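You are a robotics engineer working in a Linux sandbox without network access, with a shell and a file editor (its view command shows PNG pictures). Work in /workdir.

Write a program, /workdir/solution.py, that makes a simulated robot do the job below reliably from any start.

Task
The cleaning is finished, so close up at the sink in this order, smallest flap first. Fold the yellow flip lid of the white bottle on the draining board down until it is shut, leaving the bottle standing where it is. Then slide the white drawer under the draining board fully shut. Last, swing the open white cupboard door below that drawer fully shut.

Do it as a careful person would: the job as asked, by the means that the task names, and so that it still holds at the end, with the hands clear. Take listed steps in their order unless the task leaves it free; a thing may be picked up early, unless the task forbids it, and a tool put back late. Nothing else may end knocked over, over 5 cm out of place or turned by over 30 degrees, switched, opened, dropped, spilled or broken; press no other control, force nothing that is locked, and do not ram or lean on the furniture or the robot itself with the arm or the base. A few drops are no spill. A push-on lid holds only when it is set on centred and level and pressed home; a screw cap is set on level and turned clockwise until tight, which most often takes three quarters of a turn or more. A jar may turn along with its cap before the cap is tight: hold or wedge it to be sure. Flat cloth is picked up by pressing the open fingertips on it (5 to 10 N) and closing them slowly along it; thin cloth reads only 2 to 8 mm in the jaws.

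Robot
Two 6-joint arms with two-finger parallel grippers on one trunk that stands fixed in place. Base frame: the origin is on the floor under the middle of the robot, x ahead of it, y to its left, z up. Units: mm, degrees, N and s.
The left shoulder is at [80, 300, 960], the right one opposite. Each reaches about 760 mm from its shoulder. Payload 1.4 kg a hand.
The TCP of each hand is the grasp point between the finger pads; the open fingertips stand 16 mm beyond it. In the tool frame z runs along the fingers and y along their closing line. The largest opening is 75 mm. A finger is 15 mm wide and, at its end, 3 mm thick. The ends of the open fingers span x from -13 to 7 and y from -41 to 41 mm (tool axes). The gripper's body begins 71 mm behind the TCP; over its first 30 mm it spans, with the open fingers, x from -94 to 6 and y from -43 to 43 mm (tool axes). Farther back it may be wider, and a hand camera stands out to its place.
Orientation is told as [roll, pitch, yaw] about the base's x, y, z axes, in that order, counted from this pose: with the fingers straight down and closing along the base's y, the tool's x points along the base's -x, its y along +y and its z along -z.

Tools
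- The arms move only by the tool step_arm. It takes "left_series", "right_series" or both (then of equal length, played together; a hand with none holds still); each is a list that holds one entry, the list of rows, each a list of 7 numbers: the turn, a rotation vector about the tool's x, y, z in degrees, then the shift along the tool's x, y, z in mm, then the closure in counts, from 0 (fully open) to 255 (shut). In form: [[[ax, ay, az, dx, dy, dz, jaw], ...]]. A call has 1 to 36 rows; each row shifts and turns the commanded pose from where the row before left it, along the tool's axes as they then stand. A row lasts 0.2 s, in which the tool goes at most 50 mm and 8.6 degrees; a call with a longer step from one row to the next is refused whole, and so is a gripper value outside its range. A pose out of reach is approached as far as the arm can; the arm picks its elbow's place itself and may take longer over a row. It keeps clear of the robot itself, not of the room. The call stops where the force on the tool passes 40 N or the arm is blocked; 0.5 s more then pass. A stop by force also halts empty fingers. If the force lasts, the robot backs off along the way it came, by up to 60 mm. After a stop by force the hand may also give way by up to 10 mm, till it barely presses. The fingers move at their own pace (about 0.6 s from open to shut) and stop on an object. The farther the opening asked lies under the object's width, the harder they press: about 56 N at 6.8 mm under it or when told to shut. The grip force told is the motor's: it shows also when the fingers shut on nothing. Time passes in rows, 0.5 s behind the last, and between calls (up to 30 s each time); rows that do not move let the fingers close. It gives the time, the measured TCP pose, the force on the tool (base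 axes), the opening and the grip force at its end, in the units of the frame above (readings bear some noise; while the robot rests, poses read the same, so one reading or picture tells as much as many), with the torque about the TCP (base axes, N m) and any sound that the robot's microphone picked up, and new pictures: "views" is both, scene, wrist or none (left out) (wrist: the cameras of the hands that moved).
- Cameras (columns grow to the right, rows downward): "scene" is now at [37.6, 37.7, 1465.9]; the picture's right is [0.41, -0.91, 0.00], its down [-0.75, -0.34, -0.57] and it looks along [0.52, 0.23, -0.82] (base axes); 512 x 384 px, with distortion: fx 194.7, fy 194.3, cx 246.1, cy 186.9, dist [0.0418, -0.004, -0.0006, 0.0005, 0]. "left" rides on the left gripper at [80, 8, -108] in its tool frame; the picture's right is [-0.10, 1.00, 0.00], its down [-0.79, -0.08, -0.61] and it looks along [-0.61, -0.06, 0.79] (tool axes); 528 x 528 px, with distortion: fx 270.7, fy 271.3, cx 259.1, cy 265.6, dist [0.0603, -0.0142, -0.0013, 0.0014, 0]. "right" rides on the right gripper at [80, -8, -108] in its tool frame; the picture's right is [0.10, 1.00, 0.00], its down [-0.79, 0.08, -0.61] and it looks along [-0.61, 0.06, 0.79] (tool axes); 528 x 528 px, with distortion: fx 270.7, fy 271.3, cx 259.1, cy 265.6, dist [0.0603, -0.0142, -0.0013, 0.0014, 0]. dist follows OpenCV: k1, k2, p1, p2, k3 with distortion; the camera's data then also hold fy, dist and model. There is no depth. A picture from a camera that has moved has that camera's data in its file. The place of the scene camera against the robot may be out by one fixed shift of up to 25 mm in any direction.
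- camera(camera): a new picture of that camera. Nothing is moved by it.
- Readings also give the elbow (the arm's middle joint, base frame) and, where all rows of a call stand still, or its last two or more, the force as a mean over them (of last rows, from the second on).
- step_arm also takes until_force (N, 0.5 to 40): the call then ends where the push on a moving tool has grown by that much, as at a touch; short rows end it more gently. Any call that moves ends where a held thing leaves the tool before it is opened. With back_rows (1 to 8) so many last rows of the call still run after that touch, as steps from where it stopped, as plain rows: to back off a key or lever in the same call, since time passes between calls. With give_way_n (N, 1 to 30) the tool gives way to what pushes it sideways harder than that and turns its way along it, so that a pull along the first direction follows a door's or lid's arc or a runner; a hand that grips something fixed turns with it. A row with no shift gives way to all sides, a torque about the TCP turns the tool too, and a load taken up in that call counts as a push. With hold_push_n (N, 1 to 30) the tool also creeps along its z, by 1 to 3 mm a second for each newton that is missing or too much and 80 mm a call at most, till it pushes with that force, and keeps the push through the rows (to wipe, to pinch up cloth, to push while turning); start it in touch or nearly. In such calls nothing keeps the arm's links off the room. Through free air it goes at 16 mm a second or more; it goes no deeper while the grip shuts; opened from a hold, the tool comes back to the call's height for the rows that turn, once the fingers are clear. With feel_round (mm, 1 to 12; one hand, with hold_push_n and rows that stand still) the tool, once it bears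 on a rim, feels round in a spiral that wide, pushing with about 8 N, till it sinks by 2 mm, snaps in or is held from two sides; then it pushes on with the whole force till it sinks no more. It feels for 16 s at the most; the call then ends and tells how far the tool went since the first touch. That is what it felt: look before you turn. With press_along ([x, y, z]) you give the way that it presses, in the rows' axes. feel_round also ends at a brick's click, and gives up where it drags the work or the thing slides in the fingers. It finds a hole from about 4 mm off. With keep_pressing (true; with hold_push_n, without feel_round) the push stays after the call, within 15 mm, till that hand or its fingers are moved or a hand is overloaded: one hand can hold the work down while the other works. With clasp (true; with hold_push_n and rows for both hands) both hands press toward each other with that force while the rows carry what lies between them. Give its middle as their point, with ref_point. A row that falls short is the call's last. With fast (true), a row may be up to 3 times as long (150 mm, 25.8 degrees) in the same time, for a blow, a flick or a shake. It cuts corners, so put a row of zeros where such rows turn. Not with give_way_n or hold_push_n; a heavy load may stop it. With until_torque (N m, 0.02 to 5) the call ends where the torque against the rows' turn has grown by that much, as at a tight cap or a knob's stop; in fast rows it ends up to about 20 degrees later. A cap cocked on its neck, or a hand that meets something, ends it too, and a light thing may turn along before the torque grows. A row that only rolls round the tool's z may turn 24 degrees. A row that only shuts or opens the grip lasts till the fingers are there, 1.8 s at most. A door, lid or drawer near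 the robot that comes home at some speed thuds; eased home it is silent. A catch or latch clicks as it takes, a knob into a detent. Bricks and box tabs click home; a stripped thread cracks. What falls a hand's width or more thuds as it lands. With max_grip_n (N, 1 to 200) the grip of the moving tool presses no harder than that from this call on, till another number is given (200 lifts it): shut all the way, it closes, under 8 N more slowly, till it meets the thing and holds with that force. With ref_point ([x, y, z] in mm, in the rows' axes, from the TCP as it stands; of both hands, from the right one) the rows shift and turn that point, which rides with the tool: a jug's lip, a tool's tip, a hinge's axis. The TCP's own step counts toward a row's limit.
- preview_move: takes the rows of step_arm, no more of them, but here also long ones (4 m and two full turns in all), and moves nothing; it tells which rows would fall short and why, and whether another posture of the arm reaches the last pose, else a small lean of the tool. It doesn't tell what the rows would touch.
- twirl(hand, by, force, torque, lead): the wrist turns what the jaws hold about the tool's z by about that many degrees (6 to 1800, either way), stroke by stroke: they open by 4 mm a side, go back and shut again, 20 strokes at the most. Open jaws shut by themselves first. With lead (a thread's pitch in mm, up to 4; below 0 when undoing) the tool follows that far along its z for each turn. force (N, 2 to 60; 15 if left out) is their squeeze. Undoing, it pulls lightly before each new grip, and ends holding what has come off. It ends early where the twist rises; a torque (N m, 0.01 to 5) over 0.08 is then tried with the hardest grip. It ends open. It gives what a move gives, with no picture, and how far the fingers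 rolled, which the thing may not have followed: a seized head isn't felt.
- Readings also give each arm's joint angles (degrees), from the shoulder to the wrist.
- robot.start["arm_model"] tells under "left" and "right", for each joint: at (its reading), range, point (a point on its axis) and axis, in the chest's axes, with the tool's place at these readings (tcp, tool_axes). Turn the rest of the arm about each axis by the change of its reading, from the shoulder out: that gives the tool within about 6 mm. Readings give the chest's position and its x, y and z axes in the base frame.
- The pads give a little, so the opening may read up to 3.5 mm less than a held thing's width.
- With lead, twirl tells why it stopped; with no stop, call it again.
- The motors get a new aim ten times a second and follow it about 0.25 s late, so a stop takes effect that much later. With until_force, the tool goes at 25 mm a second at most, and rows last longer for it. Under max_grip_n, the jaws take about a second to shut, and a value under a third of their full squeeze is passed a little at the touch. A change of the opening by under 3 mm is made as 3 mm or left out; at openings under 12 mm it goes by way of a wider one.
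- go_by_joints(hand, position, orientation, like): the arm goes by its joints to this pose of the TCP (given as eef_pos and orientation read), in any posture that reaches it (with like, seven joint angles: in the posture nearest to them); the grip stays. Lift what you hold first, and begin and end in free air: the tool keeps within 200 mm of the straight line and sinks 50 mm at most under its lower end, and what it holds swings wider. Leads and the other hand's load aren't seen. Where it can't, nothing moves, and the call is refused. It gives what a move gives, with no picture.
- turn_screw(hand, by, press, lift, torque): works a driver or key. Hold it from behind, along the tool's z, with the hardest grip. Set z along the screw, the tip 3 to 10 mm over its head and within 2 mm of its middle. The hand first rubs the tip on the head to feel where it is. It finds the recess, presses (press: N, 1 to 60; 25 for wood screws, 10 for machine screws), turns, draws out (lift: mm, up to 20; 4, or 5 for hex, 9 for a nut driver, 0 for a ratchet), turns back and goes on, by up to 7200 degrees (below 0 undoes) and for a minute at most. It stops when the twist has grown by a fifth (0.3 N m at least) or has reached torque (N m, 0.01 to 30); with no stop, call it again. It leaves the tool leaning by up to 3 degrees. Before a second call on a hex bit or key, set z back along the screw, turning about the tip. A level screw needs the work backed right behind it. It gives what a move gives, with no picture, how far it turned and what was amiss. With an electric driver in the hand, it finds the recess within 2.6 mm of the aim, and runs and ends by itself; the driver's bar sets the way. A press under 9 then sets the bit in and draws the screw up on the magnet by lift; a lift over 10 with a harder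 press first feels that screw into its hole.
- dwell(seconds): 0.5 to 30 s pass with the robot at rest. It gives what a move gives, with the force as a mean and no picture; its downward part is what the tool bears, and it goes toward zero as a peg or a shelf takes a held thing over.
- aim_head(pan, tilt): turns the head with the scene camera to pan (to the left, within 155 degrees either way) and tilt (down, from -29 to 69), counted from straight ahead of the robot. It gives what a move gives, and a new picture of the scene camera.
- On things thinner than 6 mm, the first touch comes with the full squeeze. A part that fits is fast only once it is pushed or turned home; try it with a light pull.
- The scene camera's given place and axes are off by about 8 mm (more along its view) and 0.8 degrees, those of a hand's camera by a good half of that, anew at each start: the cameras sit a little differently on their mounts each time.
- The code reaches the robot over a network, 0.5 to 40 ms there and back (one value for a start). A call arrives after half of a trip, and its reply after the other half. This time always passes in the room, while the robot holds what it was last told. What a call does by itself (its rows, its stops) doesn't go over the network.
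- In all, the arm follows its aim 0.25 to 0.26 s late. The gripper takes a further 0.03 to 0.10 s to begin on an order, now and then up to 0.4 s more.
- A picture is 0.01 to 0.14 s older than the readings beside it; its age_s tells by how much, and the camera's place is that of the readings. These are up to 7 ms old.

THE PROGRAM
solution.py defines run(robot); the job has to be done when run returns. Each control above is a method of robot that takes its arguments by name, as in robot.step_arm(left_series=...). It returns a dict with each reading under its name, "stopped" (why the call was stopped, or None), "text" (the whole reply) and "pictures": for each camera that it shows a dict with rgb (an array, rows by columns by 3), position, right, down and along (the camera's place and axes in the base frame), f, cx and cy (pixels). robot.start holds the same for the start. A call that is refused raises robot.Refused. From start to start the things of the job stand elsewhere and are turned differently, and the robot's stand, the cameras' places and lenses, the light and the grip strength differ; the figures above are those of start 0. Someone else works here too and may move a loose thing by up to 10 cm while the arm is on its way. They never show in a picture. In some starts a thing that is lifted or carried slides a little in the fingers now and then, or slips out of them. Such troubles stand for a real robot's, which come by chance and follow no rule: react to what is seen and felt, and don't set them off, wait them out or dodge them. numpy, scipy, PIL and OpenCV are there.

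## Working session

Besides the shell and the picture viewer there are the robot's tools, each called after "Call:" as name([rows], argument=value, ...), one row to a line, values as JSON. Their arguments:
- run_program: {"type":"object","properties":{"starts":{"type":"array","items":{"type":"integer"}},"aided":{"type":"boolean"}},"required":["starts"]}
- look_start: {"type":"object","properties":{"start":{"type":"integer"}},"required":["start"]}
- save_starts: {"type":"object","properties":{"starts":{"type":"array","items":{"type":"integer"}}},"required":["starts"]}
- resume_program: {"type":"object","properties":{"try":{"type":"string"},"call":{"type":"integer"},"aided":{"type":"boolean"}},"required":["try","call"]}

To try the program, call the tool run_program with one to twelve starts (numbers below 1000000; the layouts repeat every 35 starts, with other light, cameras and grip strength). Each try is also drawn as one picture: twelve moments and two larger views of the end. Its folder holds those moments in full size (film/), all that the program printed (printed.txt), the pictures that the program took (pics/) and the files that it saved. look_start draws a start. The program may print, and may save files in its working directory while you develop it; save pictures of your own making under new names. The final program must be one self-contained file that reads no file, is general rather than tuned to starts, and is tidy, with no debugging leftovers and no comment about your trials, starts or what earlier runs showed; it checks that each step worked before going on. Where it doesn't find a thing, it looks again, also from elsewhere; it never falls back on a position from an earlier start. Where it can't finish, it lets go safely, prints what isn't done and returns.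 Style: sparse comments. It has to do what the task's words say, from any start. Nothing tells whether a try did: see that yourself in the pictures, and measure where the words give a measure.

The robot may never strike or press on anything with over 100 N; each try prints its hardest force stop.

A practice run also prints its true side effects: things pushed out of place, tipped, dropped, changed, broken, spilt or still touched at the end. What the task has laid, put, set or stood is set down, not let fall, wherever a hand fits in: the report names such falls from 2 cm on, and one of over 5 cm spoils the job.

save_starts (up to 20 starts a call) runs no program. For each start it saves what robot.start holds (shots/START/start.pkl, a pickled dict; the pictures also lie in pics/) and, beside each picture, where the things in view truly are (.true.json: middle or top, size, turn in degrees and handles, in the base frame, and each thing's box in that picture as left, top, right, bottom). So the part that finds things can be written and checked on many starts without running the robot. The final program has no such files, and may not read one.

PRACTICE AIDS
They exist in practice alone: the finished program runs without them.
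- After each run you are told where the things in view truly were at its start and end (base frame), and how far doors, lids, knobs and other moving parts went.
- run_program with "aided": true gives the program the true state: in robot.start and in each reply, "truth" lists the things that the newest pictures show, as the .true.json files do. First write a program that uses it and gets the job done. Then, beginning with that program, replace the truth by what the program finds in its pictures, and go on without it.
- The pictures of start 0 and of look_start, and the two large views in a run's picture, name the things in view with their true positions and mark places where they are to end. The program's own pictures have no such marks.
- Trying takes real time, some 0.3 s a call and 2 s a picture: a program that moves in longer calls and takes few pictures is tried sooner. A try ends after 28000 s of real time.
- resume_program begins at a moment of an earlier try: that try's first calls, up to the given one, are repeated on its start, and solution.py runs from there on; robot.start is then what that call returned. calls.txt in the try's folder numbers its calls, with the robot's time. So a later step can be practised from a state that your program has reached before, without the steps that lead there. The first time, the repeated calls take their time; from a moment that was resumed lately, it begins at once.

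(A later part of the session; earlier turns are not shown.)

```bash
cd /workdir/dev; cat p_job.py
```

```text
class HandCamera:
    """A hand's camera, trued up on the hand's own fingertips and on the room's straight edges."""

    TILTS = from_rotvec(np.array(list(itertools.product(np.arange(-7.5, 8, 1.5), repeat=3))))

    def __init__(self, arm):
        self.arm, self.shift, self.tilt = arm, None, np.eye(3)

    def calibrate(self, view):
        """Finds the camera's place on its mount from where it sees the open fingertips."""
        arm = self.arm
        tips = arm.p + OPEN_TIPS @ arm.R.T
        pixels = [view.fingertip(tip - 16 * arm.R[:, 2], tip) for tip in tips]
        if arm.reply[f"{arm.hand}_width"] > 74 and all(pixel is not None for pixel in pixels):
            rays = view.rays(pixels)
            across = np.eye(3) - rays[:, :, None] * rays[:, None]
            shift = np.linalg.solve(across.sum(0), apply(across, tips).sum(0)) - view.position
            if np.linalg.norm(shift) < 30:
                self.shift = shift @ arm.R
        note('calib', self.shift) #DEV

    def view(self, unit, spot):
        """A view that is true relative to a spot of the open hand as it is read."""
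        arm = self.arm
        if arm.jaw != OPEN:
            arm.jaw = OPEN
            arm.step([STILL])
        arm.step([STILL], views="wrist")
        view = View(arm.reply["pictures"][arm.hand])
        if self.shift is None:
            self.calibrate(view)
        if self.shift is not None:
            view.position += arm.R @ self.shift
        axes = view.room_axes(self.TILTS @ unit.R)
        if axes is not None and np.linalg.norm(rotvec(unit.R @ axes.T)) < 10:
            self.tilt = unit.R @ axes.T
        pivot = arm.p + arm.R @ spot
        view.position, view.R = pivot + self.tilt @ (view.position - pivot), self.tilt @ view.R
        return view


# Places of the finger pad as (along the fold, above the collar, drawn back along the fingers).
FAR_LOOK = (-20, 30, 150)
NEAR_LOOK = (-60, 22, 45)
FOLD = [(-60, 22, 0), (-18, 22, 0), (-4, 19, 0), (6, 16, 0)]
HOVER = (11, 20, 0)
LID_FORCES = (8, 12, 16, 20, 24, 28, 33)


class LidPlan:
    """A way to hold the open hand at the cap.

    The hand is rolled: its upper finger bears on the lid, the lower one trails behind the hinge.
    """

    def __init__(self, arm, R, pad, short=0.0):
        self.arm, self.R, self.pad, self.short = arm, R, pad, short

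    def pose(self, cap, place):
        along, above, back = place
        return cap.to_base([along, 0, above]) - apply(self.R, self.pad + back * Z), self.R

    def pad_on(self, cap):
        return (self.arm.p + self.arm.R @ self.pad - cap.top) @ cap.R

    @classmethod
    def ranked(cls, arms, unit, cap, in_use):
        """Best first: dipped so that the tip bears, and about square to the fold."""
        slant, dip, side = np.array(list(itertools.product(
            range(20, 126, 5), (12, 10, 8, 6, 4, 2, 0, -2), (1, -1))), float).T
        R = pointing(cap.heading - side * slant, dip, side * 40)
        pads, found = PAD + np.outer(side - 1, PAD * Y), []
        for arm in arms:
            good, short = np.ones(len(R), bool), 0
            for place in FAR_LOOK, NEAR_LOOK, FOLD[0], HOVER:
                q, miss = arm.ik(*cls(arm, R, pads).pose(cap, place))
                good &= (miss < 5 if place[2] else miss < 60)
                good &= arm.clearance(q, unit.boxes() + ROBOT_BODY) > 25
                short = np.maximum(short, miss)
            cost = (3 * short - dip + np.abs(q[:, 4] - 90) / 20 - 5 * (arm is in_use)
                    + np.abs(slant - 80) / 10 + np.maximum(slant - 90, 0) / 3)
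            found += [(cost[i], cls(arm, R[i], pads[i], short[i])) for i in np.flatnonzero(good)]
        return [plan for _, plan in sorted(found, key=lambda pair: pair[0])]


class Job:
    def __init__(self, robot):
        self.robot = robot
        self.arms = [Arm(robot, hand) for hand in ("left", "right")]
        self.cameras = {arm: HandCamera(arm) for arm in self.arms}
        self.pan = robot.start["head pan, tilt"][0]
        self.head_shift = np.zeros(3)
        self.unit = self.cap = None
        self.lid_clicked = False

    def obstacles(self):
        return self.unit.boxes() + self.unit.bottles(self.cap)

    def stow(self, but=None):
        for arm in self.arms:
            if arm is but or np.abs(arm.q - STOWED).max() < 8:
                continue
            arm.jaw = SHUT
            if self.unit is None:
                arm.fold_up()
            elif not arm.travel(STOWED, self.obstacles()):
                arm.back_off()
                if not arm.travel(STOWED, self.obstacles()):
                    raise Failed(f"there is no way back for the {arm.hand} arm")

    def head_views(self):
        """Pictures from the head that show the unit, in one direction after another."""
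        self.stow()
        for turned, tilt in (0, 52), (-15, 45), (15, 58), (-40, 50), (40, 50), (-80, 50), (80, 50):
            reply = self.robot.aim_head(pan=float(np.clip(self.pan + turned, -150, 150)), tilt=tilt)
            view = View(reply["pictures"]["scene"])
            view.position += self.head_shift
            unit = find_unit(view)
            note('unit', unit and (unit.origin[:2], round(unit.yaw.item(), 1), unit.drawer.item(), unit.door.item()), view.fits[0][:4]) #DEV
            if unit:
                self.unit = unit
                yield view

    def survey(self):
        view = next(self.head_views(), None)
        if view is None:
            raise Failed("the sink unit is not to be seen")
        return view

    def search_cap(self):
        """Looks for the cap with the head, and failing that with a hand."""
        for view in itertools.islice(self.head_views(), 3):
            cap = find_cap(view, self.unit)
            if cap:
                note(' cap', cap.top, wrap(cap.heading - self.unit.yaw), cap.angle, cap.misfit) #DEV
                return cap
        self.cap = None
        if self.unit is None:
            raise Failed("the sink unit is not to be seen")
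        middle = Cap(self.unit.to_base([150, -PANEL_WIDTH / 2, CAP_TOP]), self.unit.yaw, 90)
        for arm, slant in itertools.product(self.arms, (0, -35, 35)):
            R = pointing(self.unit.yaw + slant, 20)
            q, short = arm.ik(middle.top + 30 * Z - 260 * R[:, 2], R)
            self.stow(but=arm)
            if short < 1 and arm.clearance(q, self.obstacles()) > 20 and arm.travel(q, self.obstacles()):
                cap = find_cap(self.cameras[arm].view(self.unit, TIP), self.unit, middle)
                if cap:
                    return cap
        raise Failed("the bottle's cap is not to be seen")

    def look_at_cap(self, plan, steady=False):
        """Updates the cap from the hand's camera and tells how far it was from its place."""
        for _ in range(2):
            cap = find_cap(self.cameras[plan.arm].view(self.unit, plan.pad), self.unit, self.cap, steady)
            if cap:
                break
        else:
            raise Failed("the hand does not see the bottle's cap")
        moved = np.linalg.norm(cap.top - self.cap.top) + abs(wrap(cap.heading - self.cap.heading)) / 3
        self.cap = cap
        note(' look', cap.top, 'hd', wrap(cap.heading - self.unit.yaw), 'ang', cap.angle, 'mis', cap.misfit, 'pad', plan.pad_on(cap), 'dip', -np.degrees(np.arcsin((self.cameras[plan.arm].tilt @ plan.arm.R)[2, 2])), 'tilt', rotvec(self.cameras[plan.arm].tilt) @ plan.R, TRUE(plan.arm.reply)) #DEV
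        return moved

    def check_cap(self, plan):
        if self.look_at_cap(plan, steady=True) > 15:
            raise Failed("the bottle is not where it was")

    def approach_cap(self):
        """Comes up to the cap in steps, and starts over if it is not where it was."""
        arm, moved = None, np.inf
        for _ in range(8):
            for plan in LidPlan.ranked(self.arms, self.unit, self.cap, arm)[:6]:
                place = NEAR_LOOK if plan.arm is arm and moved < 60 else FAR_LOOK
                self.stow(but=plan.arm)
                if plan.arm.travel(plan.arm.ik(*plan.pose(self.cap, place))[0], self.obstacles()):
                    break
            else:
                raise Failed("the bottle is out of reach")
            note('plan', plan.arm.hand, 'slant', wrap(bearing(plan.R[:, 2]) - self.cap.heading), 'dip', -np.degrees(np.arcsin(plan.R[2, 2])), plan.short) #DEV
            arm = plan.arm
            moved = self.look_at_cap(plan)
            if place is NEAR_LOOK and moved < 15:
                if plan.short > 10:
                    raise Failed("the bottle is out of reach")
                return plan
        raise Failed("the bottle does not stay in one place")

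    def fold_lid(self, plan):
        """Strokes over the lid from behind its hinge."""
        arm = plan.arm
        arm.settle(*plan.pose(self.cap, FOLD[0]), plan.pad)
        if self.look_at_cap(plan) > 15:
            raise Failed("the bottle is not where it was")
        arm.move([arm.nearest(*plan.pose(self.cap, place)) for place in FOLD[1:]], 7)
        self.check_cap(plan)

    def touch_lid(self, plan):
        """Lays the fingertip on the lid near its free edge, unless it lies there."""
        arm = plan.arm

        def lies_on_lid(slack):
            along, aside, above = plan.pad_on(self.cap)
            return np.hypot(along - HOVER[0], aside) < slack and 6 < above < 17

        for slack in 4, 4, 4, 5, 6:
            if "click" in arm.heard or lies_on_lid(slack):
                return
            if self.cap.angle > 55:
                raise Failed("the lid did not fold down")
            arm.move([arm.nearest(arm.p + (HOVER[1] + 3 - plan.pad_on(self.cap)[2]) * Z, arm.R)], 7)
            arm.settle(*plan.pose(self.cap, HOVER), plan.pad)
            arm.move([arm.nearest(arm.p + (4 - plan.pad_on(self.cap)[2]) * Z, arm.R)], 5)
            self.check_cap(plan)
        if "click" not in arm.heard and not lies_on_lid(6):
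            raise Failed("the finger could not be laid on the lid")

    def press_lid(self, plan):
        """Presses harder and harder until the catch takes."""
        for force in LID_FORCES:
            self.touch_lid(plan)
            if "click" not in plan.arm.heard:
                plan.arm.bear(-force * Z, plan.pad)
                note('press', force, plan.arm.heard, plan.pad_on(self.cap)) #DEV
            if "click" in plan.arm.heard:
                return
            self.check_cap(plan)

    def lid_is_shut(self):
        return self.cap.angle < (15 if self.lid_clicked else 1)

    def shut_lid(self):
        last = self.cap
        cap = self.search_cap()
        self.cap = Cap(cap.top, last.heading, last.angle) if last and last.angle < 45 else cap
        plan = self.approach_cap()
        arm = plan.arm
        arm.heard = ""
        try:
            if not self.lid_is_shut():
                self.fold_lid(plan)
                self.press_lid(plan)
        finally:
            self.lid_clicked |= "click" in arm.heard
            lifted = arm.p + 14 * Z
            for back in 0, 130:
                arm.move([arm.nearest(lifted - back * plan.R[:, 2], arm.R)], 20)
        self.check_cap(plan)
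        if not self.lid_is_shut():
            raise Failed("the lid does not snap shut")
        self.match_head_to_hand()

    def match_head_to_hand(self):
        """Takes out the head camera's shift, from where it and the hand see the cap."""
        cap = find_cap(self.survey(), self.unit)
        if cap and np.linalg.norm((self.cap.top - cap.top)[:2]) < 45:
            shift = (self.cap.top - cap.top) * [1, 1, 0]
            self.head_shift += shift
            self.unit.origin += shift
            note('head shift', shift, self.unit.origin) #DEV

    def push(self, panel, force):
        """Eases the panel home with the shut fingertips until it goes no farther."""
        opening, inward = panel.opening(), self.unit.R[:, 0]
        for _, arm, choice in panel.plans(self.arms, self.unit.bottles(self.cap))[:6]:
            if arm.travel(arm.ik(*panel.pose(choice, opening, STANDOFF))[0], self.obstacles()):
                break
        else:
            raise Failed(f"the {panel.name} is out of reach")
        note('push', panel.name, arm.hand, choice, force) #DEV
        arm.heard = ""
        path = [panel.pose(choice, opening * share, 15) for share in (1, 0.5, 0)]
        free, stalls = arm.move(path, 6, until_force=20 + force / 2), 0
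        note('   main', self.unit.to_local(arm.tip), arm.force @ self.unit.R, arm.heard, TRUE(arm.reply)) #DEV
        for standoff in range(8, -42, -7):
            if not free or stalls == 2:
                break
            before = arm.tip
            free = arm.move([arm.nearest(*panel.pose(choice, 0, standoff))], 4, until_force=15)
            stalls = stalls + 1 if (arm.tip - before) @ inward < 3.5 else 0
            note('  ', standoff, self.unit.to_local(arm.tip), arm.force @ self.unit.R, arm.heard, TRUE(arm.reply)) #DEV
        if force:
            arm.bear(force * inward)
        arm.move([arm.nearest(arm.p - STANDOFF * inward, arm.aim[1])], 15)

    def shut_panel(self, name, leeway):
        for force in 0, 15, 25, 33:
            self.push(Panel(self.unit, name), force)
            self.survey()
            if getattr(self.unit, name) < leeway:
                return
        raise Failed(f"the {name} does not go fully shut")

    def attempt(self, step, tries=3):
        """Runs a step until it works, looking afresh each time."""
        for again in range(tries):
            try:
                if again:
                    self.survey()
                step()
                return True
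            except (Failed, self.robot.Refused) as trouble:
                print("Setback:", trouble)
                note("Setback:", trouble) #DEV
                for arm in self.arms:
                    arm.anchor()
        return False


def TRUE(r): #DEV
    t = r.get('truth') or [] #DEV
    t = t['things'] if isinstance(t, dict) else t #DEV
    return [x.get('now', x['centre']) for x in t if x['name'] in ('cream cleaner flip lid', 'cream cleaner', 'sink drawer', 'sink left door')] or '' #DEV


def run(robot):
    job = Job(robot)
    steps = {"the bottle's lid": job.shut_lid,
             "the drawer": lambda: job.shut_panel("drawer", 9),
             "the cupboard door": lambda: job.shut_panel("door", 4)}
    undone = list(itertools.dropwhile(lambda name: job.attempt(steps[name]), steps))
    if undone:
        job.attempt(job.stow)
        print("Not shut:", ", ".join(undone))
    else:
        print("The lid, the drawer and the door are shut.")
```

```bash
cd /workdir; cat dev/tdbg.py dev/tfit.py dev/sumr.py; cat runs/020_start38/log.txt | cut -c1-260; ls runs/020_start38/pics | head -50
```

```text
from sol import *; import sol,truth,sys,glob,re
from vis import load_pic
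tiles=[]
for f in sys.argv[1:]:
    s=int(re.search(r'start(\d+)',f).group(1))%35
    d,T=truth.load(s); yaw,S,o=truth.frame(T)
    top=np.array(T['cream cleaner flip lid']['pivot'])+S@[0,20,-2]
    v=View(load_pic(f)); M=v.room_axes(HandCamera.TILTS@S); v.R=S@M.T@v.R
    c0=v.project(top); cs=sorted(v.yellow_outlines(),key=lambda c:np.linalg.norm(c.mean(0)-c0)); px=cs[0]
    t=v.position+v.rays(px.mean(0))[0]*np.linalg.norm(top-v.position)
    cap,m=fit_cap(v,px,t,[*top,yaw+90],[500,500,150,400])
    print(f[-30:],len(cs),(cap.top-top)@S,'hd %.1f ang %.1f mis %.2f fill %.2f'%(wrap(cap.heading-yaw),cap.angle,m,cap.filled(v)))
    c=px.mean(0).astype(int); g=np.stack(np.meshgrid(np.arange(-75,75,.4),np.arange(-75,75,.4)),-1)+c; n=len(g)
    im=cv2.remap(v.rgb,g.astype('f4'),None,cv2.INTER_CUBIC)[:,:,::-1].copy()
    dd=cap.outline_distance(v,g.reshape(-1,2)).reshape(g.shape[:2]); im[np.abs(dd)<0.2]=(255,0,0); pp=((px-c+75)*2.5).round().astype(int); pp=pp[((pp>=0)&(pp<n)).all(1)]; im[pp[:,1],pp[:,0]]=(0,0,255); tiles.append(im[::-1,::-1])
k=min(4,len(tiles)); tiles+=[tiles[0]*0]*(-len(tiles)%k)
cv2.imwrite('../v/a.png',np.vstack([np.hstack(tiles[i:i+k]) for i in range(0,len(tiles),k)]))
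from sol import *; import sol,truth,sys,glob,re,time
from vis import load_pic
from multiprocessing import Pool
def one(f):
    s=int(re.search(r'start(\d+)',f).group(1))%35
    d,T=truth.load(s); yaw,S,o=truth.frame(T)
    top=np.array(T['cream cleaner flip lid']['pivot'])+S@[0,20,-2]
    v=View(load_pic(f)); M=v.room_axes(HandCamera.TILTS@S)
    if M is None: return f,None
    v.R=S@M.T@v.R; c0=v.project(top)
    if not(30<c0[0]<500 and 30<c0[1]<500) or np.linalg.norm(top-v.position)>380 or (top-v.position)@v.R[:,2]<50: return f,None
    unit=Unit(o,yaw); rng=np.random.default_rng(1); out=[]; t=time.process_time()
    for k in range(3):
        last=Cap(top+rng.normal(0,1,3)*[12,12,5],yaw+90+rng.normal(0,12),100)
        cap=find_cap(v,unit,last)
        out.append(None if cap is None else np.r_[(cap.top-top)@S,wrap(cap.heading-yaw),cap.angle,cap.misfit])
    return f,(out,(time.process_time()-t)/3,np.linalg.norm(top-v.position))
if __name__=='__main__':
    fs=sorted(f for f in glob.glob('../runs/*/pics/*.png') if re.search('(left|right).png',f) and '/000_' not in f and re.search(sys.argv[1],f))
    bad=n=0
    for f,r in Pool(4).imap(one,fs):
        if r is None: continue
        out,t,dist=r; n+=1
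        ok=all(o is not None for o in out) and np.ptp(out,axis=0)[:3].max()<3 and np.ptp(out,axis=0)[4]<4
        bad+=not ok
        if not ok or len(sys.argv)>2: print(f[8:],'%.0f %.1fs'%(dist,t),*(out if not ok else out[:1]))
    print(bad,'of',n)
import sys,glob,re
for d in sorted(glob.glob(f'/workdir/runs/{sys.argv[1]}_*'),key=lambda d:int(d.split('start')[-1])):
    L=open((glob.glob(d+'/**/log.txt',recursive=True)+[d+'/printed.txt'])[0]).read().splitlines(); print('==',d.split('/')[-1])
    for l in L:
        if re.search(sys.argv[2],l): print(re.sub(r'\s+',' ',l)[:int(sys.argv[3]) if len(sys.argv)>3 else 170])
000_left.json
000_left.png
000_right.json
000_right.png
000_scene.json
000_scene.png
006_scene.json
006_scene.png
011_left.json
011_left.png
014_left.json
014_left.png
024_left.json
024_left.png
025_left.json
025_left.png
034_scene.json
034_scene.png
035_scene.json
035_scene.png
040_left.json
040_left.png
043_left.json
043_left.png
048_left.json
048_left.png
050_left.json
050_left.png
058_scene.json
058_scene.png
059_scene.json
059_scene.png
064_left.json
064_left.png
067_left.json
067_left.png
075_left.json
075_left.png
076_left.json
076_left.pngcat: runs/020_start38/log.txt: No such file or directory
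```

```bash
cd /workdir; python dev/sumr.py 020 '.' 200 | sed -n '/start38/,/start39/p'; cd dev; OMP_NUM_THREADS=1 python tdbg.py ../runs/020_start38/pics/{011,014,024,025,040,043,048,050}_left.png; python - <<'E'
import cv2,numpy as np
ims=[cv2.imread(f'/workdir/runs/020_start38/pics/{n}_left.png')[::-1,::-1] for n in ('011','014','024')]
cv2.imwrite('/workdir/v/b.png',np.hstack(ims))
E
```

```text
== 020_start38
unit (array([368.5, 474.1]), 45.1, 60.0, 20.5) [192, 67, 70, 55]
 cap [ 524. 510.8 1064. ] 72.38 93.82 0.15
 travel left [-0.7 2.7 3. ]
plan left slant -80.0 dip 12.0 0.0
calib [-7.9 -2.8 2.5]
 look [ 525.9 499.8 1061.1] hd 61.16 ang 99.56 mis 0.95 pad [-59. 131.4 65.8] dip 11.29 tilt [-1. -0.1 0.8] [100.0, 60.0, 20.0, [519.0, 499.0, 962.0]]
 travel left [-2.5 -0.4 -3.2]
plan left slant -80.0 dip 12.0 0.0
 look [ 526.3 502.7 1061.2] hd 89.69 ang 99.8 mis 1.4 pad [-38.9 74.7 27.8] dip 12.1 tilt [-0.6 0. 0.9] [100.0, 60.0, 20.0, [519.0, 499.0, 962.0]]
 settle [3.4 1.4 2. ]
 settle [-1.2 0.3 -2.4]
 settle [-1.2 -0.6 -2.3]
 settle [-1.4 -0.5 -2.6]
 settle [ 0.2 -0.3 2.8]
 settle [0.1 0.2 2.7]
Setback: the hand does not see the bottle's cap
Setback: the hand does not see the bottle's cap
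 travel left [-0.2 0. -2. ]
unit (array([369.8, 474.1]), 45.1, 61.5, 20.5) [196, 68, 73, 55]
unit (array([369.8, 474.1]), 45.1, 61.5, 20.5) [197, 68, 71, 57]
 cap [ 526. 512.5 1064. ] 72.41 93.85 0.15
 travel left [-1.1 0.6 3.4]
plan left slant -80.0 dip 12.0 0.0
 look [ 525.5 499.7 1061.1] hd 61.55 ang 98.83 mis 0.95 pad [-58.9 129.9 66.6] dip 11.15 tilt [-0.9 -0. 0.7] [100.0, 60.0, 20.0, [519.0, 499.0, 962.0]]
 travel left [-4.6 -0.7 -2. ]
plan left slant -80.0 dip 12.0 0.0
 look [ 527.4 503.9 1062.1] hd 89.77 ang 100.49 mis 1.48 pad [-37.9 78.3 28.1] dip 12.48 tilt [-0.6 0. 0.9] [100.0, 60.0, 20.0, [519.0, 499.0, 962.0]]
 settle [3.6 2.5 2.1]
 settle [-0.7 -0.2 -1.6]
Setback: the hand does not see the bottle's cap
Setback: the hand does not see the bottle's cap
 travel left [ 1. 0.8 -2.7]
unit (array([369.5, 475.2]), 45.1, 63.0, 20.5) [188, 68, 68, 52]
unit (array([369.5, 475.2]), 45.1, 63.0, 20.5) [190, 68, 68, 53]
 cap [ 526.1 512.5 1064. ] 72.54 93.57 0.16
 travel left [-0.6 1.5 4.4]
plan left slant -80.0 dip 12.0 0.0
 look [ 526. 499.8 1061.5] hd 61.74 ang 99.8 mis 0.82 pad [-57.6 129.7 68.1] dip 11.08 tilt [-0.9 -0.1 0.8] [100.0, 60.0, 20.0, [519.0, 499.0, 962.0]]
 travel left [-3.8 -2.2 -3. ]
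plan left slant -80.0 dip 12.0 0.0
 look [ 525.1 501.7 1061.2] hd 90.59 ang 99.91 mis 1.31 pad [-39.2 75.5 28.6] dip 12.1 tilt [-0.6 -0. 0.9] [100.0, 60.0, 20.0, [519.0, 499.0, 962.0]]
 settle [3.7 2.7 3.5]
 settle [-1.7 -0.2 -3.8]
 settle [-1.8 -0.5 -3.7]
 settle [-0.4 -0.5 1.6]
Setback: the hand does not see the bottle's cap
Setback: the hand does not see the bottle's cap
 travel left [ 2.1 -0.2 -4.2]
Not shut: the bottle's lid, the drawer, the cupboard door
== 020_start39
/020_start38/pics/011_left.png 1 [ 2.7  3.2 -5.4] hd 61.2 ang 99.6 mis 0.95 fill 0.88
/020_start38/pics/014_left.png 2 [ 6.7  4.9 -5.9] hd 89.7 ang 99.8 mis 1.39 fill 0.88
/020_start38/pics/024_left.png 1 [25.1  3.1  0.8] hd 73.8 ang 108.1 mis 2.52 fill 0.92
/020_start38/pics/025_left.png 1 [25.2  3.2  0.7] hd 74.0 ang 108.0 mis 2.52 fill 0.93
/020_start38/pics/040_left.png 1 [ 2.4  3.4 -5.4] hd 61.5 ang 98.8 mis 0.95 fill 0.85
/020_start38/pics/043_left.png 2 [ 8.2  4.8 -5. ] hd 89.8 ang 100.5 mis 1.47 fill 0.86
/020_start38/pics/048_left.png 1 [19.5  3.2 -2.2] hd 73.5 ang 105.5 mis 2.82 fill 0.94
/020_start38/pics/050_left.png 2 [18.9  4.1 -2.2] hd 74.6 ang 107.3 mis 2.51 fill 0.94
```

View /workdir/v/a.png

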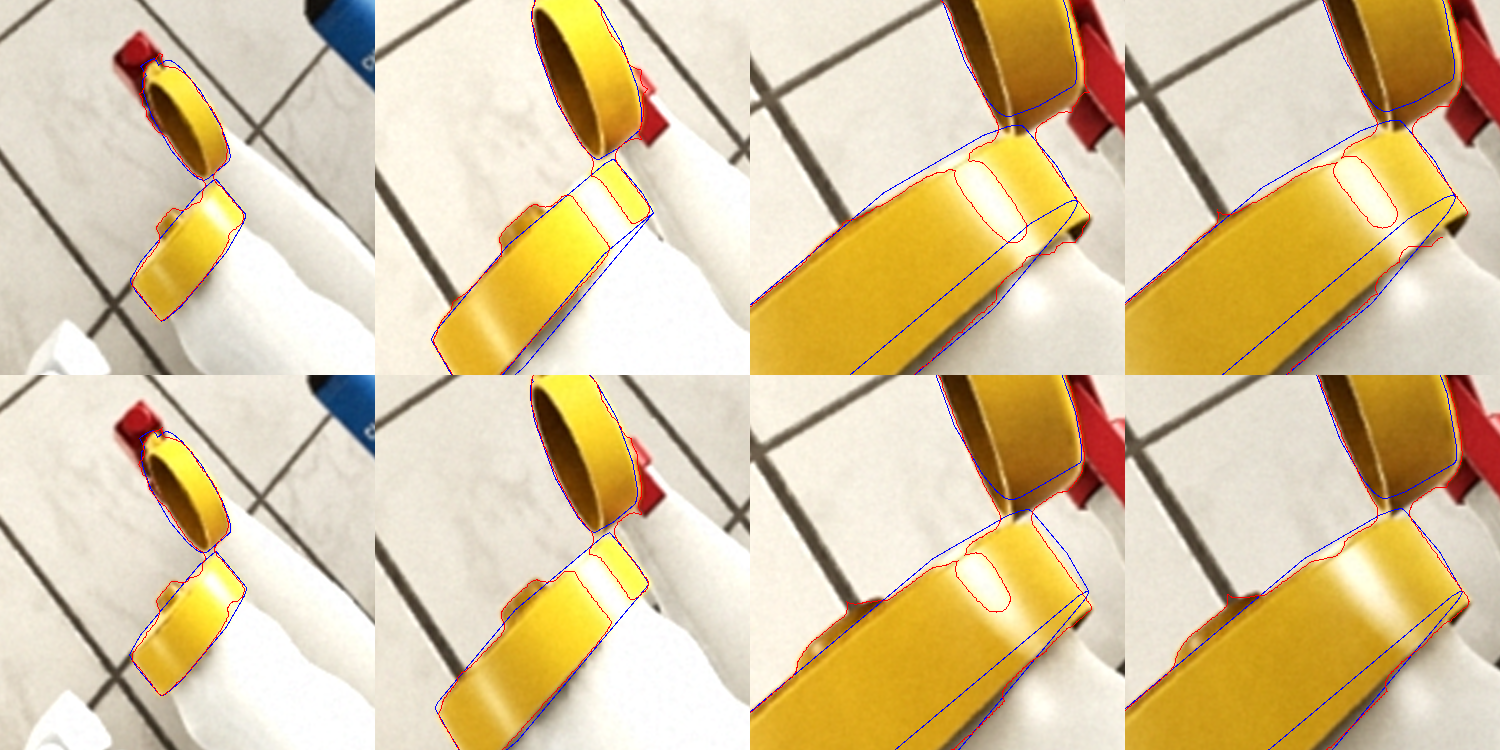

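View /workdir/v/b.png

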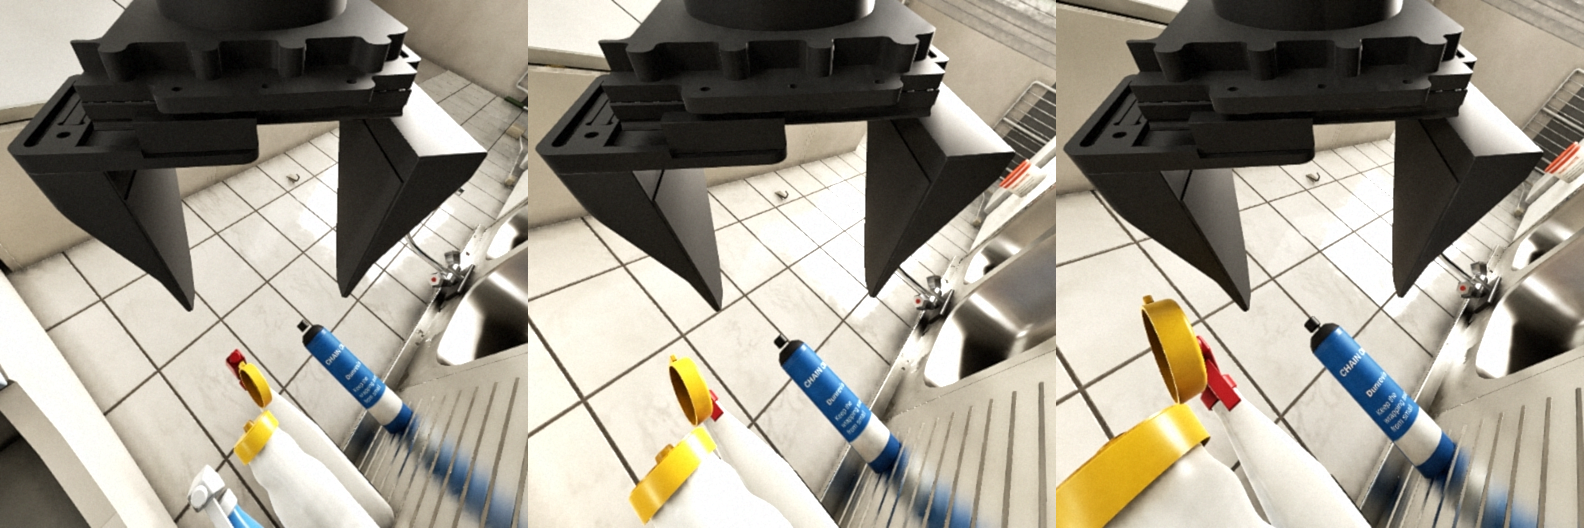

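```bash
cd /workdir; python dev/sumr.py 020 'plan|look|settle|press|travel' 170 | sed -n '/start41/,/start42/p;/start39/,/start40/p'
```

```text
== 020_start39
 travel left [-1.4 -0.7 3.2]
plan left slant -85.0 dip 12.0 0.0
 look [ 612.5 464.3 1066.7] hd 88.4 ang 99.81 mis 0.48 pad [-32.3 156.5 60.9] dip 11.75 tilt [-0.6 0.3 0.2] [100.0, 60.0, 20.0, [615.0, 474.0, 962.0]]
 travel left [-4.8 -0.5 4.8]
plan left slant -80.0 dip 12.0 0.0
 look [ 610.4 466.2 1068.7] hd 89.02 ang 100.28 mis 0.79 pad [-66.8 47.4 34.8] dip 12.31 tilt [-0.2 0.6 0.2] [100.0, 60.0, 20.0, [615.0, 474.0, 962.0]]
 settle [ 3.7 1.7 -5.6]
 settle [-0.9 0.6 1.4]
 look [ 609.5 465.2 1069.6] hd 89.42 ang 99.88 mis 0.66 pad [-61.3 -0.6 20. ] dip 12.47 tilt [-0.1 0.8 0.1] [100.0, 60.0, 20.0, [615.0, 474.0, 962.0]]
 look [ 609.5 465.4 1070.5] hd 90.68 ang 5.53 mis 0.61 pad [ 2.9 0.1 10.6] dip 13.01 tilt [0. 0.9 0. ] [5.2, 60.0, 20.0, [615.0, 474.0, 962.0]]
 settle [-2.1 1.8 7.5]
 settle [0.6 0. 1.3]
 look [ 609.8 464.2 1069.7] hd 91.1 ang 5.28 mis 0.69 pad [11.5 -0.4 11.4] dip 12.67 tilt [-0.1 0.9 -0.1] [5.2, 60.0, 20.0, [615.0, 474.0, 962.0]]
press 8 [11.8 -0.4 11.6]
 look [ 609.6 463.7 1069.5] hd 91.23 ang 5.28 mis 0.71 pad [12.1 -0.9 11.7] dip 12.72 tilt [-0.1 0.9 0. ] [5.2, 60.0, 20.0, [615.0, 474.0, 962.0]]
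press 12 [12.8 -1.3 11.6]
 look [ 609.6 463.5 1069.7] hd 91.59 ang 5.03 mis 0.77 pad [11.8 -1.2 11.3] dip 12.15 tilt [-0.1 0.9 -0. ] [5.1, 60.0, 20.0, [615.0, 474.0, 962.0]]
press 16 [12.4 -1.2 11.6]
 look [ 609.8 462.9 1069.5] hd 91.51 ang 4.69 mis 0.69 pad [12.4 -1.2 11.4] dip 12.49 tilt [-0.1 0.9 0. ] [5.2, 60.0, 20.0, [615.0, 474.0, 962.0]]
press 20 [13.5 -2. 11.7]
 look [ 609.1 463.7 1069.2] hd 91.33 ang 4.63 mis 0.75 pad [12.1 -1.6 11.8] dip 12.54 tilt [-0. 0.9 0. ] [5.1, 60.0, 20.0, [615.0, 474.0, 962.0]]
press 24 [11.5 -1.2 11.5]
 look [ 609.4 464.2 1069. ] hd 91.6 ang 4.91 mis 0.78 pad [11.7 -1.4 11.7] dip 12.2 tilt [-0.1 0.9 -0. ] [5.1, 60.0, 20.0, [615.0, 474.0, 962.0]]
press 28 click [10.5 -0. 9.9]
 look [ 610.9 462.3 1068.2] hd 90.55 ang 0.15 mis 0.46 pad [ -5.5 121.5 45.8] dip 12.77 tilt [-0.5 0.5 0.2] [-0.0, 60.0, 20.0, [615.0, 474.0, 962.0]]
 travel left [2.6 4. 2.5]
 travel right [-0.2 -2. 2.1]
 travel right [ 2. -2.6 -1.1]
 travel left [-1.2 6.9 -2.5]
 travel left [1.4 5.8 4.5]
== 020_start40
== 020_start41
 travel left [-0.3 1.2 -1. ]
plan left slant -80.0 dip 12.0 0.0
 look [ 717.7 -81.3 1067. ] hd 89.75 ang 99.78 mis 0.5 pad [-33.2 169. 58.6] dip 13.03 tilt [ 1.6 -0.2 3.6] [100.0, 60.0, 20.0, [721.0, -84.0, 962.0]]
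 travel left [-2.7 1.9 1.3]
plan left slant -85.0 dip 6.0 0.0
 look [ 716.8 -84.4 1068.5] hd 89.25 ang 99.91 mis 0.51 pad [-62.2 48.6 26.3] dip 7.75 tilt [1.8 0. 3.7] [100.0, 60.0, 20.0, [721.0, -84.0, 962.0]]
 settle [-0.5 -2.3 -7.8]
 settle [ 0.3 0.1 -2.1]
 settle [-0.1 0.1 1. ]
 look [ 716.1 -84.1 1069.5] hd 89.4 ang 99.78 mis 0.53 pad [-59.2 -0.3 19.8] dip 7.0 tilt [1.9 0.1 3.8] [100.0, 60.0, 20.0, [721.0, -84.0, 962.0]]
 look [ 717. -82.1 1068.3] hd 89.36 ang 29.57 mis 0.66 pad [ 1.1 -0.6 24.9] dip 6.48 tilt [ 1.9 -0.1 3.6] [31.0, 60.0, 20.0, [721.0, -84.0, 962.0]]
 settle [ 2.7 1.5 -3.2]
 settle [-1.1 -1.1 -5.4]
 settle [-2.7 0.1 4.9]
 settle [-0.8 0. 5.2]
 settle [ 0.5 -0.1 5.4]
 settle [ 2.3 -1.6 -19.5]
 look [ 716.1 -84.2 1068.4] hd 89.61 ang 4.28 mis 0.73 pad [12.5 2.7 13.5] dip 3.42 tilt [1.7 0.2 3.7] [4.6, 60.0, 20.0, [721.0, -84.0, 962.0]]
press 8 click [13.6 3.4 10.4]
 look [ 718.9 -81.5 1066.7] hd 89.51 ang -0.07 mis 0.62 pad [ -1.8 128.7 32.3] dip 4.63 tilt [2.1 0. 3.7] [-0.0, 60.0, 20.0, [721.0, -84.0, 962.0]]
 travel left [ 2.3 0.9 -1.8]
 travel left [1.7 0.1 4.5]
 travel left [4. 3.3 0.5]
 travel right [-1.4 3.7 3.9]
 travel right [-1.6 -2.1 1. ]
== 020_start42
```

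```bash
cd /workdir/dev; cat treach.py; OMP_NUM_THREADS=1 python treach.py
```

```text
from sol import *; import truth
class Rb: pass
for s in range(35):
    d,T=truth.load(s); yaw,S,o=truth.frame(T); r=Rb(); r.start=d
    if s==0: print(d['arm_model']['right']['range'],T['cream cleaner'],T['cream cleaner flip lid'])
    top=np.array(T['cream cleaner flip lid']['pivot'])+S@[0,20,-2]; unit=Unit(o,yaw,60,20)
    out=[]
    for hand in 'left','right':
        arm=Arm(r,hand); way=top-arm.points[0]; way[2]=0; dist=np.linalg.norm(way)
        if dist>830: continue
        cap=Cap(top+12*way/dist,yaw+90,100); res=[]
        for roll,pad in (0,PAD),(40,[7.5,37.5,14]),(-40,[7.5,37.5,14]),(40,[7.5,-37.5,14]),(-40,[7.5,-37.5,14]):
            if roll and (pointing(0,0,roll)@(np.array(pad)*[0,1,0]))[2]<0: continue
            sl,dip=np.array(list(itertools.product(range(-125,126,5),range(-14,15,2))),float).T
            R=pointing(cap.heading+sl,dip,roll); q,m=arm.ik(cap.to_base([12,0,16])-apply(R,pad),R)
            ok=(m<1)&(arm.clearance(q,unit.boxes()+ROBOT_BODY)>25)
            if ok.any():
                b=dip[ok].max(); k=ok&(dip>=min(b,6)); res.append('r%d y%d: dip %d sl %d..%d'%(roll,pad[1],b,sl[k].min(),sl[k].max()))
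        out.append((dist,'%s %.0f '%(hand[0],dist)+' | '.join(res)))
    print(s,'yaw %.0f'%yaw,unit.to_local(top)[:2],min(out)[1])
[[-148.0, 173.0], [-88.0, 118.0], [0.0, 0.0], [2.0, 175.0], [-88.0, 88.0], [2.0, 178.0], [-118.0, 118.0]] {'name': 'cream cleaner', 'centre': [509.0, 368.0, 962.0], 'size': [80.0, 46.0, 205.0], 'yaw': -135.0, 'tilt': 0, 'foot_top_z': [859.0, 1064.0], 'box': [202, 110, 222, 162]} {'name': 'cream cleaner flip lid', 'centre': [528.0, 348.0, 1085.0], 'handles': [[529.0, 348.0, 1107.0]], 'moves': 'turns', 'axis': [0.71, 0.71, 0.0], 'pivot': [523.0, 354.0, 1066.0], 'now': 100.0, 'shut_open': [0.0, 150.0], 'box': [213, 99, 219, 113]}
0 yaw 45 [  91.2 -112.2] l 454 r0 y37: dip 14 sl -125..-70 | r40 y37: dip 14 sl -125..-70 | r-40 y-37: dip 14 sl -125..-65
1 yaw -45 [  79.2 -112.9] r 690 r0 y37: dip 14 sl -65..-10 | r40 y37: dip 14 sl -80..-10 | r-40 y-37: dip 14 sl -45..30
2 yaw -0 [  77. -113.] l 698 r0 y37: dip 14 sl -125..-75 | r40 y37: dip 14 sl -125..-75 | r-40 y-37: dip 14 sl -115..-40
3 yaw 45 [140.7 -76.9] l 500 r0 y37: dip 14 sl -125..-50 | r40 y37: dip 14 sl -125..-55 | r-40 y-37: dip 14 sl -125..-50
4 yaw 45 [ 241.1 -112.2] l 582 r0 y37: dip 14 sl -125..-60 | r40 y37: dip 14 sl -125..-65 | r-40 y-37: dip 14 sl -85..-55
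5 yaw 45 [ 209.3 -112.9] l 577 r0 y37: dip 14 sl -125..-55 | r40 y37: dip 14 sl -125..-60 | r-40 y-37: dip 14 sl -95..-50
6 yaw -45 [  89.1 -112.9] r 695 r0 y37: dip 14 sl -65..-10 | r40 y37: dip 14 sl -80..-10 | r-40 y-37: dip 14 sl -45..25
7 yaw 45 [ 178.9 -113.6] l 484 r0 y37: dip 14 sl -125..-50 | r40 y37: dip 14 sl -125..-50 | r-40 y-37: dip 14 sl -115..-50
8 yaw 45 [ 173.9 -112.9] l 464 r0 y37: dip 14 sl -125..-45 | r40 y37: dip 14 sl -125..-50 | r-40 y-37: dip 14 sl -115..-45
9 yaw -0 [ 200. -113.] l 677 r0 y37: dip 14 sl -125..-70 | r40 y37: dip 14 sl -125..-70 | r-40 y-37: dip 14 sl -100..-40
10 yaw -45 [140.7 -78.3] r 750 r0 y37: dip -6 sl -50..-35 | r40 y37: dip 4 sl -50..-45 | r-40 y-37: dip 4 sl -15..-5
11 yaw 45 [141.4 -69.1] l 434 r0 y37: dip 14 sl -125..-50 | r40 y37: dip 14 sl -125..-50 | r-40 y-37: dip 14 sl -125..-50
12 yaw -0 [ 104. -113.] l 725 r0 y37: dip 8 sl -120..-90 | r40 y37: dip 14 sl -125..-85 | r-40 y-37: dip 14 sl -100..-45
13 yaw -0 [ 173. -113.] l 673 r0 y37: dip 14 sl -125..-75 | r40 y37: dip 14 sl -125..-75 | r-40 y-37: dip 14 sl -115..-45
14 yaw 45 [140.7 -78.3] l 436 r0 y37: dip 14 sl -125..-50 | r40 y37: dip 14 sl -125..-50 | r-40 y-37: dip 14 sl -125..-50
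15 yaw -0 [  96. -113.] l 633 r0 y37: dip 14 sl -125..-60 | r40 y37: dip 14 sl -125..-60 | r-40 y-37: dip 14 sl -125..-40
16 yaw 45 [ 168.3 -112.9] l 540 r0 y37: dip 14 sl -125..-55 | r40 y37: dip 14 sl -125..-60 | r-40 y-37: dip 14 sl -120..-50
17 yaw -0 [ 141. -146.] l 685 r0 y37: dip 14 sl -125..-80 | r40 y37: dip 14 sl -125..-80 | r-40 y-37: dip 14 sl -125..-45
18 yaw 45 [ 207.9 -112.9] l 553 r0 y37: dip 14 sl -125..-60 | r40 y37: dip 14 sl -125..-65 | r-40 y-37: dip 14 sl -100..-55
19 yaw -45 [  82.  -112.9] r 692 r0 y37: dip 14 sl -65..-10 | r40 y37: dip 14 sl -80..-10 | r-40 y-37: dip 14 sl -45..30
20 yaw -0 [ 141. -155.] l 626 r0 y37: dip 14 sl -125..-60 | r40 y37: dip 14 sl -125..-60 | r-40 y-37: dip 14 sl -125..-40
21 yaw 45 [ 220.6 -112.9] l 588 r0 y37: dip 14 sl -125..-55 | r40 y37: dip 14 sl -125..-60 | r-40 y-37: dip 14 sl -95..-50
22 yaw 45 [ 183.1 -112.2] l 531 r0 y37: dip 14 sl -125..-60 | r40 y37: dip 14 sl -125..-65 | r-40 y-37: dip 14 sl -110..-60
23 yaw -0 [ 141. -149.] l 719 r0 y37: dip 10 sl -125..-105 | r40 y37: dip 14 sl -125..-100 | r-40 y-37: dip 14 sl -125..-65
24 yaw -45 [ 140.  -158.2] r 750 r0 y37: dip -6 sl -50..-35 | r40 y37: dip 4 sl -55..-50 | r-40 y-37: dip 4 sl -20..-10
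25 yaw -0 [  94. -113.] l 715 r0 y37: dip 10 sl -125..-85 | r40 y37: dip 14 sl -125..-80 | r-40 y-37: dip 14 sl -105..-45
26 yaw -0 [  84. -113.] l 588 r0 y37: dip 14 sl -125..-55 | r40 y37: dip 14 sl -125..-55 | r-40 y-37: dip 14 sl -125..-45
27 yaw -45 [  75.7 -112.2] r 689 r0 y37: dip 14 sl -65..-10 | r40 y37: dip 14 sl -80..-5 | r-40 y-37: dip 14 sl -45..30
28 yaw -0 [ 170. -113.] l 691 r0 y37: dip 14 sl -125..-70 | r40 y37: dip 14 sl -125..-70 | r-40 y-37: dip 14 sl -115..-35
29 yaw -0 [ 141. -160.] l 627 r0 y37: dip 14 sl -125..-60 | r40 y37: dip 14 sl -125..-60 | r-40 y-37: dip 14 sl -125..-40
30 yaw 45 [ 181.  -112.9] l 471 r0 y37: dip 14 sl -125..-45 | r40 y37: dip 14 sl -125..-45 | r-40 y-37: dip 14 sl -110..-45
31 yaw 45 [ 237.6 -112.9] l 579 r0 y37: dip 14 sl -125..-65 | r40 y37: dip 14 sl -125..-65 | r-40 y-37: dip 14 sl -90..-55
32 yaw -0 [ 216. -113.] l 692 r0 y37: dip 14 sl -125..-75 | r40 y37: dip 14 sl -125..-75 | r-40 y-37: dip 14 sl -95..-40
33 yaw 45 [ 237.6 -112.9] l 579 r0 y37: dip 14 sl -125..-65 | r40 y37: dip 14 sl -125..-65 | r-40 y-37: dip 14 sl -90..-55
34 yaw -0 [ 216. -113.] l 692 r0 y37: dip 14 sl -125..-75 | r40 y37: dip 14 sl -125..-75 | r-40 y-37: dip 14 sl -95..-40
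```

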